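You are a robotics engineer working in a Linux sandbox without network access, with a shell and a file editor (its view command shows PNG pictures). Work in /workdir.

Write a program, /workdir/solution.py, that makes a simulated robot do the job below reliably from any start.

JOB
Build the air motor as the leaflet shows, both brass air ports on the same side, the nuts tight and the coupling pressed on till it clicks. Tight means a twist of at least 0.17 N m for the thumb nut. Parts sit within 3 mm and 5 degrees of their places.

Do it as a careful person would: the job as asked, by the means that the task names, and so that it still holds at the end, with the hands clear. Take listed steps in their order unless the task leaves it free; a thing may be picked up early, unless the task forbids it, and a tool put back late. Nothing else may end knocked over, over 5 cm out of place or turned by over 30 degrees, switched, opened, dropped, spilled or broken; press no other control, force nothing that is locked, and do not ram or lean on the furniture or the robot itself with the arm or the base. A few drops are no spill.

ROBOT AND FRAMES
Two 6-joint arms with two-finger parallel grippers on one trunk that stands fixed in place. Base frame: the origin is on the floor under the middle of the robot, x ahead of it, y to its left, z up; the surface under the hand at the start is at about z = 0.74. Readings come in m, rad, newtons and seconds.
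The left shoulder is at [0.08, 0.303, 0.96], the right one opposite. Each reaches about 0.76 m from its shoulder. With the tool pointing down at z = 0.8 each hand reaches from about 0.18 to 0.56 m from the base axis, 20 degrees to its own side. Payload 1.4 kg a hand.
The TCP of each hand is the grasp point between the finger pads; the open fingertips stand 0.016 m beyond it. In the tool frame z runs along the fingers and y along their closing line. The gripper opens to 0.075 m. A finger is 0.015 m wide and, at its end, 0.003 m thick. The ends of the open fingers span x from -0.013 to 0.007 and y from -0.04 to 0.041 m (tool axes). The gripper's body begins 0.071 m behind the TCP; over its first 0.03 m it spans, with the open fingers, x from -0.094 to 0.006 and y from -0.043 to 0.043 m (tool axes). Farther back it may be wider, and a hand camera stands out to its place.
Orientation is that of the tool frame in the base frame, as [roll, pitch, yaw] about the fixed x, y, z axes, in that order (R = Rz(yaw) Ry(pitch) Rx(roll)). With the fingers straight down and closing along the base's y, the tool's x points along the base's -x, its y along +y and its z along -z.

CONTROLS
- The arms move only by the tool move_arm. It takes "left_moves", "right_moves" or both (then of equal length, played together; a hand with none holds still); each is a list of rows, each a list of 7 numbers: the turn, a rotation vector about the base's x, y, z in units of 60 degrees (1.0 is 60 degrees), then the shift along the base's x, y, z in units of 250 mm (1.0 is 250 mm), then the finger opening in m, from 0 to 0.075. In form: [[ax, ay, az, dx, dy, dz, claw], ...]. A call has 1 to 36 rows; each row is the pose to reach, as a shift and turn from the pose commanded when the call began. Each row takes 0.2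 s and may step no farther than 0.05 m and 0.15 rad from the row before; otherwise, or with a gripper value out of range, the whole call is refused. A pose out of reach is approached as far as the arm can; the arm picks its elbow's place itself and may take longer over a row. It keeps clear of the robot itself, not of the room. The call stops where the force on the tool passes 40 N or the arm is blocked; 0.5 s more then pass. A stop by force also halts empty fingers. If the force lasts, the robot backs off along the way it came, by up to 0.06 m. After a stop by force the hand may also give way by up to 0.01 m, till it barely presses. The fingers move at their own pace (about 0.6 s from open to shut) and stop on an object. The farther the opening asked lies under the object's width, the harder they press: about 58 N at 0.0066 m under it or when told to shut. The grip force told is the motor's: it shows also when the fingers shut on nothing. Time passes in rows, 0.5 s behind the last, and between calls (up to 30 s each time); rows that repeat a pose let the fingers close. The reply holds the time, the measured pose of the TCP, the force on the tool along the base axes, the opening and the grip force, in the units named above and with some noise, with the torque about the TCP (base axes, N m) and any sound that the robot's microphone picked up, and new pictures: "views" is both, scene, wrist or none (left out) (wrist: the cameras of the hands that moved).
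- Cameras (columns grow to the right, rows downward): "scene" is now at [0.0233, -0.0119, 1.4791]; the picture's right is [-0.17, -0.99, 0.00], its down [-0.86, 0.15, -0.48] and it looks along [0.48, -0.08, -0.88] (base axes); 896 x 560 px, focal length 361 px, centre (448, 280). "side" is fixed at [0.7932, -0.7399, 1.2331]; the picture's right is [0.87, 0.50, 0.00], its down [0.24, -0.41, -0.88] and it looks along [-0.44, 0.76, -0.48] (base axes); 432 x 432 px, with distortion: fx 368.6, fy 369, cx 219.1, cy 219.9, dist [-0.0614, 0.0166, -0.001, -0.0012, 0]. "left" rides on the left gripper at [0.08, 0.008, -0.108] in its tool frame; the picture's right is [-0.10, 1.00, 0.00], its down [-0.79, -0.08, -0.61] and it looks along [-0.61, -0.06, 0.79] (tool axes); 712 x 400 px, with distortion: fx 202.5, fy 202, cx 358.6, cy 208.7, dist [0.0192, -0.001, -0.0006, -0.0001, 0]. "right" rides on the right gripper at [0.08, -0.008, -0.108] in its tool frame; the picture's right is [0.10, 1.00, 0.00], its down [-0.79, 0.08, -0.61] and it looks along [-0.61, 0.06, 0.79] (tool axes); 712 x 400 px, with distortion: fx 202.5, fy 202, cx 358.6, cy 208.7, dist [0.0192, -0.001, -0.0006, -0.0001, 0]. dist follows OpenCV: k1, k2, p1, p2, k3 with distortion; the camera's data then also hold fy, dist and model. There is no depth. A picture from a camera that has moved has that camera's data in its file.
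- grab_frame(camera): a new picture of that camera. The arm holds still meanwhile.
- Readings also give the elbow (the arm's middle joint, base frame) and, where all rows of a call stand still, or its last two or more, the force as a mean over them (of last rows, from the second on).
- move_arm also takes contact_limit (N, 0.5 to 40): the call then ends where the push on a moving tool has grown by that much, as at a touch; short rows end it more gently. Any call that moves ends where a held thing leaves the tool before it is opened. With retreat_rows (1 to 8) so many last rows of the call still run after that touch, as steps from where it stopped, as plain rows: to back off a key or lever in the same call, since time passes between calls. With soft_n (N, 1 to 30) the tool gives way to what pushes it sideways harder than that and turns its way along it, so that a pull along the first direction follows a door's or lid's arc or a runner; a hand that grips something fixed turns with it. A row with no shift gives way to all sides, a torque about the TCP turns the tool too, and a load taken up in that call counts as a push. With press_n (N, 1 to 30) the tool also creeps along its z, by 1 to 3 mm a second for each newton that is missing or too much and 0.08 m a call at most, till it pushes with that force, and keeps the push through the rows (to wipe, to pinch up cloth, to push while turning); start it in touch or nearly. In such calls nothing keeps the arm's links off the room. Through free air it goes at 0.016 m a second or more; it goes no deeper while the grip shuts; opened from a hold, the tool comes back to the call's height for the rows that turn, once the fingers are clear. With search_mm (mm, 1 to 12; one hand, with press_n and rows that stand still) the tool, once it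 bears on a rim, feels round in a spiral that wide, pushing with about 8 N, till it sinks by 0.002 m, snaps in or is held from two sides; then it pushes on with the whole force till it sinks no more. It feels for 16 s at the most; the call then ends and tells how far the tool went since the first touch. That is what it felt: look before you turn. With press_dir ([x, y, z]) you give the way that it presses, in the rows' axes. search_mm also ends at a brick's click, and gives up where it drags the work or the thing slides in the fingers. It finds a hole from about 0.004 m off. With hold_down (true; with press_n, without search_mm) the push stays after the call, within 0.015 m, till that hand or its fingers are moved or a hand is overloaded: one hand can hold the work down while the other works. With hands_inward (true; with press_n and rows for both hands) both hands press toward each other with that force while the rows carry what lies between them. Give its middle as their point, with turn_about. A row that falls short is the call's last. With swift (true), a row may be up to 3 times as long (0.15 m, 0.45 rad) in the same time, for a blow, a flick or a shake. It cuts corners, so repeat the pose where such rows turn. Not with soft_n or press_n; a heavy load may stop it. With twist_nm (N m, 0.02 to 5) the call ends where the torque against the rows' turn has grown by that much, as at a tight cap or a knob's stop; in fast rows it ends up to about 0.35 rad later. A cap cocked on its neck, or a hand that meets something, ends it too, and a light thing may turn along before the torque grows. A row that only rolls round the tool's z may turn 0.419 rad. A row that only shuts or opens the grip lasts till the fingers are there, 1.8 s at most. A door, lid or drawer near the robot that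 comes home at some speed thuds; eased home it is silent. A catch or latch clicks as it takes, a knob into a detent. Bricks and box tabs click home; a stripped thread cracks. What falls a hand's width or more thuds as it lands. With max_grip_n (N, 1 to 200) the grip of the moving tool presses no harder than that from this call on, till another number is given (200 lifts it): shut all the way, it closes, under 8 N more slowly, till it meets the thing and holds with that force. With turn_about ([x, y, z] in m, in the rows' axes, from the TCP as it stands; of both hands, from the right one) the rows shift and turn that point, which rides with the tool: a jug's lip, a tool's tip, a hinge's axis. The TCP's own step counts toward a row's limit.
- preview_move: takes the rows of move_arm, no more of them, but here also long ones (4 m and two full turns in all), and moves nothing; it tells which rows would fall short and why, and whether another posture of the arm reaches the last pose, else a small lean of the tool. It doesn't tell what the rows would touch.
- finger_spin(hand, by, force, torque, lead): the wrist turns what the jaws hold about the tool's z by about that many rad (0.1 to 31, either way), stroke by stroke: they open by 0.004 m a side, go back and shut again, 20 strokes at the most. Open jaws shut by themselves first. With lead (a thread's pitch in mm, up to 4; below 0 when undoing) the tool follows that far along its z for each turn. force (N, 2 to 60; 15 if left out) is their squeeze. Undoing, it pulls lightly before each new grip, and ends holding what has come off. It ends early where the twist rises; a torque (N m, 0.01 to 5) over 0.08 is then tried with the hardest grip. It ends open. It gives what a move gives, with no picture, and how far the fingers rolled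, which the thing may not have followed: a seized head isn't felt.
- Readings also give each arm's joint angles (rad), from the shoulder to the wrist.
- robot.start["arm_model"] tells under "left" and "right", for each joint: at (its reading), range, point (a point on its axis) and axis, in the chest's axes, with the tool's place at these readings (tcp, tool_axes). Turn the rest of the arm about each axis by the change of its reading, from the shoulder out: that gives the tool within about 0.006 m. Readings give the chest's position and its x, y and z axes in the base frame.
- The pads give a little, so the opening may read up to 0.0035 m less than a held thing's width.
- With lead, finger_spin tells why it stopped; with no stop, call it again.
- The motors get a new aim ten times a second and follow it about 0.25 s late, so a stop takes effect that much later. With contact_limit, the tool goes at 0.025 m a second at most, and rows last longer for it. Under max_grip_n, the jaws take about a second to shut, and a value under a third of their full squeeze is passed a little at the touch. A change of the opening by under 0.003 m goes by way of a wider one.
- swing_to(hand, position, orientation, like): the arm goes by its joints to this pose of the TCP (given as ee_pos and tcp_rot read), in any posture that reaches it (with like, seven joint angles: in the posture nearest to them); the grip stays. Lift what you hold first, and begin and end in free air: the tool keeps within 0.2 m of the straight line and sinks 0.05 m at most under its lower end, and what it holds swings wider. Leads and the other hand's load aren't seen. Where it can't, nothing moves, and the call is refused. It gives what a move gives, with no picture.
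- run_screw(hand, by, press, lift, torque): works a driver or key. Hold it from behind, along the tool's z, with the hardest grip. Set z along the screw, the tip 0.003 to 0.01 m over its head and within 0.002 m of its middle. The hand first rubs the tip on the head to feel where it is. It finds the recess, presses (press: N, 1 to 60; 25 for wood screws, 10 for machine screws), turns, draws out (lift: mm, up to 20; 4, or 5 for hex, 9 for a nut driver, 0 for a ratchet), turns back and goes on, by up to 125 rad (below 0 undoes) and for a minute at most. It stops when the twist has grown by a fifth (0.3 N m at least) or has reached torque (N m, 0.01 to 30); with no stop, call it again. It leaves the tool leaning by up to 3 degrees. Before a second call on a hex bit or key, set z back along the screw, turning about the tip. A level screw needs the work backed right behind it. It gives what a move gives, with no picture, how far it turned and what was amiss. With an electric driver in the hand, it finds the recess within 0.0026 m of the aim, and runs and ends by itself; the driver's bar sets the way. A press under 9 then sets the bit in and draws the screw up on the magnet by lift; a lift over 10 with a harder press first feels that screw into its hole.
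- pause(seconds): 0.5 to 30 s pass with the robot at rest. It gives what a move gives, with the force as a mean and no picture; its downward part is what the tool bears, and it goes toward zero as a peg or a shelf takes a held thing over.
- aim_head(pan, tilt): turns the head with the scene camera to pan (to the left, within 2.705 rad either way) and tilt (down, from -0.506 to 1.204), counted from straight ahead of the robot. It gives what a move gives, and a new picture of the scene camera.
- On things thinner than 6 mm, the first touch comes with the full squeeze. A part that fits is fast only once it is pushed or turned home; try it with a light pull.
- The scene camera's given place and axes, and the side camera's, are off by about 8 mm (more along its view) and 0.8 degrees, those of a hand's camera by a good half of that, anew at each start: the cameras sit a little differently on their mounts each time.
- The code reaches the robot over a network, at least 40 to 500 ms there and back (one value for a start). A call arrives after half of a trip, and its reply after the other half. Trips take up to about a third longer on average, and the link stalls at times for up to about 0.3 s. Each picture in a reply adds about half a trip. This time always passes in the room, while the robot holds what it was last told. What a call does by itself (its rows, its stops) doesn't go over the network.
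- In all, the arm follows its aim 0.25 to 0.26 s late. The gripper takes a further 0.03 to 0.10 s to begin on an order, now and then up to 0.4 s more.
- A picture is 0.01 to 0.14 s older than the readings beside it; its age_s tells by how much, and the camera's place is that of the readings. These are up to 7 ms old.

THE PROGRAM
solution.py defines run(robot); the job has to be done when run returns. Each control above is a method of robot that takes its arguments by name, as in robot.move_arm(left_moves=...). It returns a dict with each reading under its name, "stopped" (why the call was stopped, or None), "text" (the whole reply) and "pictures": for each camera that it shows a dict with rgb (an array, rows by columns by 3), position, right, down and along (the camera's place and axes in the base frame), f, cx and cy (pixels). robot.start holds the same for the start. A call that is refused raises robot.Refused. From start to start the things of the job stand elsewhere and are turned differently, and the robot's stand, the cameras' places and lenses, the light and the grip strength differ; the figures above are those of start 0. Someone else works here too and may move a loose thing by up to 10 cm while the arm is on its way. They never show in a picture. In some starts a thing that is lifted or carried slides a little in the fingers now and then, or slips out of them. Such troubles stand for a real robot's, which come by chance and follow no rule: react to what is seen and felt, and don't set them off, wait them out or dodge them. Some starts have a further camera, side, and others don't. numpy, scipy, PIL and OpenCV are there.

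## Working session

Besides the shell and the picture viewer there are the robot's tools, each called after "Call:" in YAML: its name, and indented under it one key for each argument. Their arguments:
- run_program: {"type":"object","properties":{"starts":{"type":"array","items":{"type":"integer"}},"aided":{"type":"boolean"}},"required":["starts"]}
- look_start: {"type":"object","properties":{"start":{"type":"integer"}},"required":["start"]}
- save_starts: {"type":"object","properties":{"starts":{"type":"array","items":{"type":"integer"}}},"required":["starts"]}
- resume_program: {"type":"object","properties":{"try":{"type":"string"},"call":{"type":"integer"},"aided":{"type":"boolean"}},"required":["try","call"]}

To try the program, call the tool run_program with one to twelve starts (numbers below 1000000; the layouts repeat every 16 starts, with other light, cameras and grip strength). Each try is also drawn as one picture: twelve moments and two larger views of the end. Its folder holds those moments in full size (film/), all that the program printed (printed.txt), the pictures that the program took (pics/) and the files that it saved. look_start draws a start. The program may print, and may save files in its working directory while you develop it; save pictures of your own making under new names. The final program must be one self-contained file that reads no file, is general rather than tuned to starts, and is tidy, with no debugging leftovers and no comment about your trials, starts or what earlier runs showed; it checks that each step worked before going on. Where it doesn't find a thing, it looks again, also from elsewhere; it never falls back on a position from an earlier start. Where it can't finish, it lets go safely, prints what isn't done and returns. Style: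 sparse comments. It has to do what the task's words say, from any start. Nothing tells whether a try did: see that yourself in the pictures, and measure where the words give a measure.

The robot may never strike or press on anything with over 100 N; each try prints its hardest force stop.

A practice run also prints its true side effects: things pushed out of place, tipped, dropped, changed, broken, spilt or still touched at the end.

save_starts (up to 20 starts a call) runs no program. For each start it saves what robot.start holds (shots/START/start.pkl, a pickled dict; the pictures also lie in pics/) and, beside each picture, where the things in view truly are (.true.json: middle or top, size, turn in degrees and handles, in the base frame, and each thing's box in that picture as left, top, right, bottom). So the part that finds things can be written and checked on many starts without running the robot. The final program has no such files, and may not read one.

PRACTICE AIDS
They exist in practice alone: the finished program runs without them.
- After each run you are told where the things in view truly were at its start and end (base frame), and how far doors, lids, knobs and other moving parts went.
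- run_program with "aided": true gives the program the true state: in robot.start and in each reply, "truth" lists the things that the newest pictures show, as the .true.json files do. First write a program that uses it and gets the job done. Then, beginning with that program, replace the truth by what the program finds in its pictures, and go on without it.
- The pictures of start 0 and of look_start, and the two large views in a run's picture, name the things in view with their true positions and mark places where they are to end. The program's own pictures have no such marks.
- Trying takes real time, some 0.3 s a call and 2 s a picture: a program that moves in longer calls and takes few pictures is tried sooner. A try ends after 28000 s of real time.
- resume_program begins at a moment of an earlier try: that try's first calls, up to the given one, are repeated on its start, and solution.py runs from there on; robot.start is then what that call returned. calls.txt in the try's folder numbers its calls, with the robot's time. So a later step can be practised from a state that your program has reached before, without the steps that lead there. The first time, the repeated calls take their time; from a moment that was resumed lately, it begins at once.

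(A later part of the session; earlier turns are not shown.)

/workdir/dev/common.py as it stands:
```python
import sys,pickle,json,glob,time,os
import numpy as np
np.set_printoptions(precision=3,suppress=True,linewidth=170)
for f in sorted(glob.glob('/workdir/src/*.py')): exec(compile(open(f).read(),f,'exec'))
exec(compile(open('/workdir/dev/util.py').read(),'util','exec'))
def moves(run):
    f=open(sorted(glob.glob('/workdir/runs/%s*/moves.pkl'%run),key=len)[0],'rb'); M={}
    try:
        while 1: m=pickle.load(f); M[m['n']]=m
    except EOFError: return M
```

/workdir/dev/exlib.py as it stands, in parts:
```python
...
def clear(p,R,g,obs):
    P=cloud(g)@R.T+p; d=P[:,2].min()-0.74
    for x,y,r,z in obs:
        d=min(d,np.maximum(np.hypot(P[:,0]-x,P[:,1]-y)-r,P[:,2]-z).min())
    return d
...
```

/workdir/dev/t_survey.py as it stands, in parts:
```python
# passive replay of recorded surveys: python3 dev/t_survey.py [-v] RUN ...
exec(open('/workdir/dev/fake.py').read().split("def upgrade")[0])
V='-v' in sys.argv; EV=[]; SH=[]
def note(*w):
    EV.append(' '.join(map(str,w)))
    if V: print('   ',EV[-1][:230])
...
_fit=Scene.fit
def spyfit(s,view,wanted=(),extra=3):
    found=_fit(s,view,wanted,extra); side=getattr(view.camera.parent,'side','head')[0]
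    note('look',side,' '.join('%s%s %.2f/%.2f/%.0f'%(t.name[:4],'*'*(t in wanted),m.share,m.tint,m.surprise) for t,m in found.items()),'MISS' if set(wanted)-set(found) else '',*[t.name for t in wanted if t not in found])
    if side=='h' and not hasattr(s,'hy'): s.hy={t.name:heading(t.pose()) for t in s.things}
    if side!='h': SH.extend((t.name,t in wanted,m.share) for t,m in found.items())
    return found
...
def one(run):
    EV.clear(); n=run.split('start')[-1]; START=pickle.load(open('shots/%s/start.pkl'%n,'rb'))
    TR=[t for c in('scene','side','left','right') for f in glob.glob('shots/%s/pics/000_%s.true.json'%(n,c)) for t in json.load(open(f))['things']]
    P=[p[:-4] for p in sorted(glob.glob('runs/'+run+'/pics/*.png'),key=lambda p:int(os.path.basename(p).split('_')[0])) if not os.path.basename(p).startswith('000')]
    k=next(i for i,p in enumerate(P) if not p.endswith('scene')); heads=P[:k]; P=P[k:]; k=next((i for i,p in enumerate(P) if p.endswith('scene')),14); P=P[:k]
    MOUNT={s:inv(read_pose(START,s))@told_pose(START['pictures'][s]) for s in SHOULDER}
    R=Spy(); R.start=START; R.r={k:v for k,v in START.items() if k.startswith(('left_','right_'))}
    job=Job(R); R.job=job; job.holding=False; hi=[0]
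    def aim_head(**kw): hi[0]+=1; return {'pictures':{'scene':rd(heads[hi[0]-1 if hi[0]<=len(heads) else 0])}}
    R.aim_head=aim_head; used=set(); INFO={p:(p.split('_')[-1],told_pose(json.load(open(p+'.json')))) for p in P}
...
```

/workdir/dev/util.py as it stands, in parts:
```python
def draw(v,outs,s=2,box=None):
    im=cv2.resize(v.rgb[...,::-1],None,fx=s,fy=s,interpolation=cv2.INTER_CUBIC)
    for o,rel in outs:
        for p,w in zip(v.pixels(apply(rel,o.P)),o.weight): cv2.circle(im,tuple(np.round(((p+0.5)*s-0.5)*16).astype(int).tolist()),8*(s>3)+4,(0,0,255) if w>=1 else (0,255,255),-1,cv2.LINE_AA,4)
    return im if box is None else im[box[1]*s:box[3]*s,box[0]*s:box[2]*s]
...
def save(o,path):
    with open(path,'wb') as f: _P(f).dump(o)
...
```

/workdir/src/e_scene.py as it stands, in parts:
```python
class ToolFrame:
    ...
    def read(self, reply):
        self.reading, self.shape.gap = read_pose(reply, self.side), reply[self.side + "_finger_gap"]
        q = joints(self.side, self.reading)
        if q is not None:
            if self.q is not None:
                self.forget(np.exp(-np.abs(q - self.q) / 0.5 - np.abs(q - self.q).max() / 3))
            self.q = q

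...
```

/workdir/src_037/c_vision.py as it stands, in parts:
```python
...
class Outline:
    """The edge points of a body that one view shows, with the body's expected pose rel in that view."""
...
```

```bash
cd /workdir; cat dev/fake.py | head -80; cat dev/replay.py; grep -n "FOUND\|TROUBLE\|look" runs/038_start52/printed.txt | head -20
```

```text
# offline kinematic stand-in: python3 dev/fake.py RUN/ckN.pkl ...
exec(open('/workdir/dev/common.py').read())
import traceback
LOG=[]
def note(*w): LOG.append(' '.join(map(str,w)))
def state(arm): return ''
class Spy:
    class Refused(Exception): pass
    def __init__(s): s.t=0; s.n=0; s.width=0.02; s.tq=0
    def move_arm(s,**kw):
        s.n+=1
        for arm in s.job.arms:
            rows=kw.get(arm.side+'_moves')
            if not rows: continue
            assert len(rows)<=36; last=np.zeros(7)
            for r in np.array(rows):
                assert norm(r[3:6]-last[3:6])*0.25<=0.05 and norm(rotvec(rot(r[:3]*60*DEG)@rot(last[:3]*60*DEG).T))<=0.15*(3 if kw.get('swift') else 1) and 0<=r[6]<=0.075,(r,last); last=r
            T=pose(rot(last[:3]*60*DEG)@arm.command[:3,:3],arm.command[:3,3]+last[3:6]*0.25); s.t+=0.2*len(rows)+0.6
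            q=joints(arm.side,T)
            if q is not None and arm.load:
                Tt=arm.tool.true_pose(q); force=arm.load*Tt[2,:3]; point=apply(arm.held.rel,arm.held.shape.middle)
                T=forward(arm.side,q-jacobian(arm.side,q).T@np.r_[force,np.cross(point,force)]/STIFFNESS)
            s.r[arm.side+'_ee_pos']=T[:3,3]; s.r[arm.side+'_tcp_rot']=Rotation.from_matrix(T[:3,:3]).as_euler('xyz')
            s.r[arm.side+'_finger_gap']=last[6] or s.width; s.r[arm.side+'_torque']=[0,0,0.6]
        s.r['stopped']='twist' if 'twist_nm' in kw and s.job.holding else None; s.r['text']='snap'
        return dict(s.r)
    def pause(s,**kw): return dict(s.r)
    def swing_to(s,hand,position,orientation): s.r[hand+'_ee_pos']=np.array(position); s.r[hand+'_tcp_rot']=np.array(orientation); return dict(s.r)
def upgrade(job):
    job.base=job.scene.all('base')[0]; job.sought=None
    for a in job.arms: a.adrift=False; a.failures=[]
    for t in job.scene.things: t.parent=t.parent or job.world
    W=job.scene.walls; job.scene.walls=leaning_box(W[W[:,2]<TABLE+0.001,:2])
class M: merit=1; share=1
def fake():
    Scene.fit=lambda s,view,wanted=(),extra=3:{t:M for t in wanted}
    Scene.has_moved=lambda *a:False
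    Arm.view=lambda s:None
    Bench.take_stock=lambda s:None
    co=Hands.close_on
    def close_on(s,arm,thing,grip): s.robot.width=grip.width; s.holding=getattr(s,'holding',0) or grip is FLANKS; co(arm,thing,grip)
    Hands.close_on=close_on
fake(); TRIES=1
def play(job,tag,verbose=False):
    upgrade(job); R=job.robot; R.job=job; R.r={}; job.holding=False
    for a in job.arms: R.r.update({k:v for k,v in a.reply.items() if k.startswith(a.side)})
    LOG.clear(); t0=time.time(); name='site'
    try:
        job.choose_site()
        for name,*step in job.steps(): note('STEP',name); job.attempt(*step)
        job.clear_hands(); res='ok'
    except Exception as e:
        res='FAILED %s: %r'%(name,e)
        if not isinstance(e,Trouble) or verbose: traceback.print_exc()
    picks=[l.split() for l in LOG if l.startswith('PICK')]
    print(tag,res,'%.0fs cpu, %.0fs, %d calls'%(time.time()-t0,R.t,R.n),mm(job.site[:2,3]),' '.join('%s%s%.0f'%(p[1][:2],p[2][0].upper(),180-float(p[10])) for p in picks),'relays',LOG.count('RELAY'),flush=True)
    if verbose: print('\n'.join(l for l in LOG if not l.startswith('  ')))
    return res
if __name__=='__main__':
    for p in sys.argv[1:]:
        if p!='-v': play(load(p,Spy()),p.split('/')[-2],'-v' in sys.argv)
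# replays the pictures of a clean run through src/: python3 dev/replay.py 040_start212 [last picture]
exec(open('/workdir/dev/fake.py').read().split("def upgrade")[0])
import glob
RUN='/workdir/runs/'+sys.argv[1]; LAST=int(sys.argv[2]) if len(sys.argv)>2 else 9999; OUT=RUN+'/rp'; os.makedirs(OUT,exist_ok=True)
START=pickle.load(open('/workdir/shots/%s/start.pkl'%RUN.split('start')[-1],'rb'))
PICS=[p[:-4] for p in sorted(glob.glob(RUN+'/pics/*.png'),key=lambda p:int(os.path.basename(p).split('_')[0])) if not os.path.basename(p).startswith('000')]
MOUNT={s:inv(read_pose(START,s))@told_pose(START['pictures'][s]) for s in SHOULDER}
class End(BaseException): pass
N=0
def note(*w): print('%4d'%N,*w,flush=True)
def nextpic(cam):
    global N
    while 1:
        if not PICS: raise End('no more pictures')
        p=PICS.pop(0); N=int(os.path.basename(p).split('_')[0])
        if N>LAST: raise End('last')
        if p.endswith(cam): break
        note('DIVERGED: skipped',os.path.basename(p),'wanted',cam)
    d=json.load(open(p+'.json')); d['rgb']=cv2.imread(p+'.png')[...,::-1].copy(); return d
R=Spy(); R.start=START; R.r={k:v for k,v in START.items() if k.startswith(('left_','right_'))}
Spy.aim_head=lambda s,**kw:{'pictures':{'scene':nextpic('scene')}}
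def view(arm):
    d=nextpic(arm.side); T=told_pose(d)@inv(MOUNT[arm.side]); r=dict(R.r)
    r[arm.side+'_ee_pos']=T[:3,3]; r[arm.side+'_tcp_rot']=Rotation.from_matrix(T[:3,:3]).as_euler('xyz'); arm.tool.read(r)
    return View(d,arm.camera)
Arm.view=view
_co=Hands.close_on
def close_on(s,arm,thing,grip): s.robot.width=grip.width-0.001; s.holding=s.holding or grip is FLANKS; _co(arm,thing,grip)
Hands.close_on=close_on
_fit=Scene.fit
def spyfit(s,view,wanted=(),extra=3):
    save((s,view,wanted,dict(extra=extra)),OUT+'/v%04d.pkl'%N)
    before=view.camera.pose(); rel={t:inv(before)@t.pose() for t in wanted}; found=_fit(s,view,wanted,extra); after=view.camera.pose()
    outs=[Outline(view,t,s.things+s.tools) for t in dict.fromkeys([*found,*wanted])]
    note('  look',getattr(view.camera.parent,'side','head')[0],' '.join('%s%s %.2f/%.2f/%.0f'%(t.name[:4],'*'*(t in wanted),m.share,m.tint,m.surprise) for t,m in found.items()),'MISS' if set(wanted)-set(found) else '',*[t.name for t in wanted if t not in found],
         *['| d%s %s at %s'%(t.name[:3],f6(twist(rel[t],inv(after)@t.pose())),mm(t.pose()[:3,3])) for t in wanted[:1]])
    cv2.imwrite(OUT+'/o%04d.jpg'%N,draw(view,[(o,o.rel) for o in outs if len(o.P)]),[1,90])
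    return found
Scene.fit=spyfit
job=Job(R); R.job=job; job.holding=False
try:
    job.prepare(); save(job,OUT+'/ck%d.pkl'%N)
    for name,*step in job.steps(): note('STEP',name); job.attempt(*step); save(job,OUT+'/ck%d.pkl'%N)
except End as e: print('END',e)
```

```bash
cd /workdir; cat dev/common.py; python3 - <<'E'
s=open('dev/t_survey.py').read()
s=s.replace("    found=_fit(s,view,wanted,extra); side=","    if V: os.makedirs('/tmp/sv',exist_ok=True); CNT[0]+=1; save((s,view,wanted,extra),'/tmp/sv/%s_%02d.pkl'%(CNT[1],CNT[0])); pre=[Outline(view,t,s.things+s.tools) for t in s.things]\n    found=_fit(s,view,wanted,extra)\n    if V: cv2.imwrite('/tmp/sv/%s_%02d.jpg'%(CNT[1],CNT[0]),np.vstack([draw(view,[(o,o.rel) for o in pre if len(o.P)]),draw(view,[(o,o.rel) for t in dict.fromkeys([*found,*wanted]) for o in [Outline(view,t,s.things+s.tools)] if len(o.P)])]))\n    side=")
s=s.replace("EV=[]; SH=[]","EV=[]; SH=[]; CNT=[0,'']").replace("    EV.clear(); n=","    CNT[:]=0,run; EV.clear(); n=").replace("note('look',side,","note('look',CNT[0],side,")
open('dev/t_survey.py','w').write(s)
E
export OMP_NUM_THREADS=1; python3 dev/t_survey.py -v 033_start20 033_start31 > /tmp/a1.txt 2>&1 & python3 dev/t_survey.py -v 038_start52 038_start58 > /tmp/a2.txt 2>&1; wait; tail -n 3 /tmp/a1.txt; ls /tmp/sv | head -80; head -30 runs/038_start52/printed.txt | cut -c1-250
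```

```text
import sys,pickle,json,glob,time,os
import numpy as np
np.set_printoptions(precision=3,suppress=True,linewidth=170)
for f in sorted(glob.glob('/workdir/src/*.py')): exec(compile(open(f).read(),f,'exec'))
exec(compile(open('/workdir/dev/util.py').read(),'util','exec'))
def moves(run):
    f=open(sorted(glob.glob('/workdir/runs/%s*/moves.pkl'%run),key=len)[0],'rb'); M={}
    try:
        while 1: m=pickle.load(f); M[m['n']]=m
    except EOFError: return M
    look 18 l bear* 0.83/0.50/7 
      bearing [543.3, 307.7, 745.8] yaw -1.1 lean 27.2
033_start31   ok 25s worst bear 22.2 rms 6.2 headyaw [1 0 0] yaw [1 0 0] bz [25, 6] MISS:2
033_start20_01.jpg
033_start20_01.pkl
033_start20_02.jpg
033_start20_02.pkl
033_start20_03.jpg
033_start20_03.pkl
033_start20_04.jpg
033_start20_04.pkl
033_start20_05.jpg
033_start20_05.pkl
033_start20_06.jpg
033_start20_06.pkl
033_start20_07.jpg
033_start20_07.pkl
033_start20_08.jpg
033_start20_08.pkl
033_start20_09.jpg
033_start20_09.pkl
033_start20_10.jpg
033_start20_10.pkl
033_start20_11.jpg
033_start20_11.pkl
033_start20_12.jpg
033_start20_12.pkl
033_start20_13.jpg
033_start20_13.pkl
033_start20_14.jpg
033_start20_14.pkl
033_start20_15.jpg
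033_start20_15.pkl
033_start20_16.jpg
033_start20_16.pkl
033_start31_01.jpg
033_start31_01.pkl
033_start31_02.jpg
033_start31_02.pkl
033_start31_03.jpg
033_start31_03.pkl
033_start31_04.jpg
033_start31_04.pkl
033_start31_05.jpg
033_start31_05.pkl
033_start31_06.jpg
033_start31_06.pkl
033_start31_07.jpg
033_start31_07.pkl
033_start31_08.jpg
033_start31_08.pkl
033_start31_09.jpg
033_start31_09.pkl
033_start31_10.jpg
033_start31_10.pkl
033_start31_11.jpg
033_start31_11.pkl
033_start31_12.jpg
033_start31_12.pkl
033_start31_13.jpg
033_start31_13.pkl
033_start31_14.jpg
033_start31_14.pkl
033_start31_15.jpg
033_start31_15.pkl
033_start31_16.jpg
033_start31_16.pkl
033_start31_17.jpg
033_start31_17.pkl
033_start31_18.jpg
033_start31_18.pkl
038_start52_01.jpg
038_start52_01.pkl
038_start52_02.jpg
038_start52_02.pkl
038_start52_03.jpg
038_start52_03.pkl
038_start58_01.jpg
038_start58_01.pkl
038_start58_02.jpg
038_start58_02.pkl
038_start58_03.jpg
038_start58_03.pkl
ok placing the base
ok the lower bearing
ok the cylinder
ok slide
ok the rotor
ok nut
ok coupling
ok plate
```

View /tmp/sv/038_start52_02.jpg

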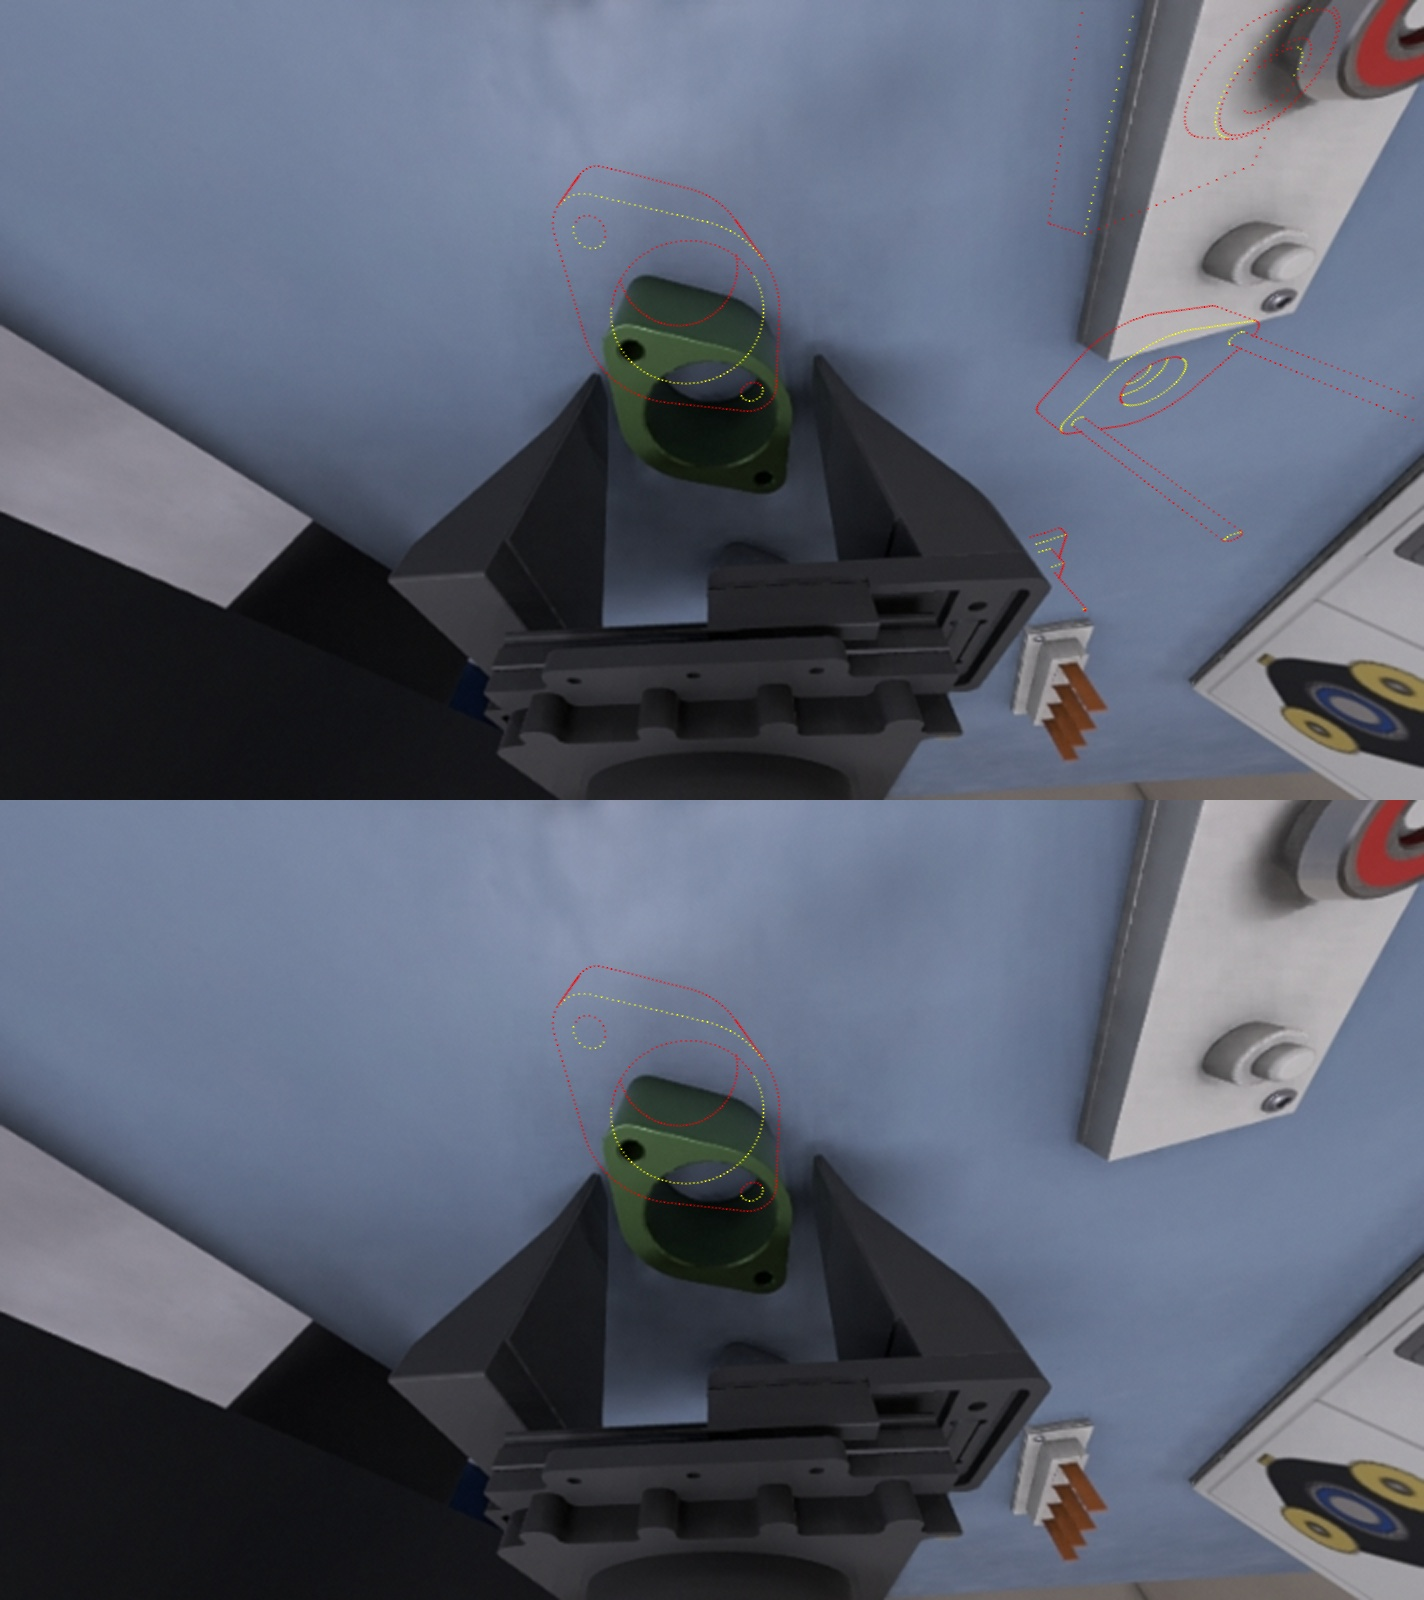

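```bash
cd /workdir; cat dev/util.py; ls runs/038_start52 | head -30; grep -n "" runs/038_start52/log.txt 2>/dev/null | head -30 | cut -c1-240
```

```text
def draw(v,outs,s=2,box=None):
    im=cv2.resize(v.rgb[...,::-1],None,fx=s,fy=s,interpolation=cv2.INTER_CUBIC)
    for o,rel in outs:
        for p,w in zip(v.pixels(apply(rel,o.P)),o.weight): cv2.circle(im,tuple(np.round(((p+0.5)*s-0.5)*16).astype(int).tolist()),8*(s>3)+4,(0,0,255) if w>=1 else (0,255,255),-1,cv2.LINE_AA,4)
    return im if box is None else im[box[1]*s:box[3]*s,box[0]*s:box[2]*s]
def truth(r):
    T={}
    for t in r['truth']: T.setdefault(t['name'].split()[-1],[]).append(t)
    return T
def f6(d): return np.round(np.asarray(d)*[1e3,1e3,1e3,57.3,57.3,57.3],1).tolist()
def mm(p): return np.round(np.asarray(p)*1e3,1).tolist()
def show(T): return '%s yaw %.1f lean %.1f'%(mm(T[:3,3]),heading(T)/DEG,lean(T)/DEG)
class Fx:
    def __init__(s,T,shape=None,name=''): s.T=T; s.shape=shape; s.name=name
    def pose(s): return s.T
import pickle,io,time,json,os
class _P(pickle.Pickler):
    def persistent_id(s,o):
        if isinstance(o,Shape): return 'shape:'+[k for k,v in SHAPES.items() if v is o][0]
        if type(o).__name__=='Spy': return 'robot:'
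        if isinstance(o,type) and globals().get(o.__name__) is o and o.__module__==Scene.__module__: return 'class:'+o.__name__
        if isinstance(o,View): o.maps={}; o.__dict__.pop('oriented',None); o.__dict__.pop('tone',None)
class _U(pickle.Unpickler):
    robot=None
    def persistent_load(s,p):
        k,n=p.split(':'); return SHAPES[n] if k=='shape' else globals()[n] if k=='class' else s.robot
def save(o,path):
    with open(path,'wb') as f: _P(f).dump(o)
def load(path,robot=None):
    with open(path,'rb') as f:
        u=_U(f); u.robot=robot; return u.load()
calls.txt
ck106.pkl
ck148.pkl
ck193.pkl
ck208.pkl
ck25.pkl
ck299.pkl
ck314.pkl
ck344.pkl
ck360.pkl
ck390.pkl
ck406.pkl
ck442.pkl
ck56.pkl
ck91.pkl
dev.log
film
film.png
moves.pkl
o0003.jpg
o0005.jpg
o0008.jpg
o0010.jpg
o0012.jpg
o0015.jpg
o0017.jpg
o0019.jpg
o0021.jpg
o0023.jpg
o0025.jpg
```

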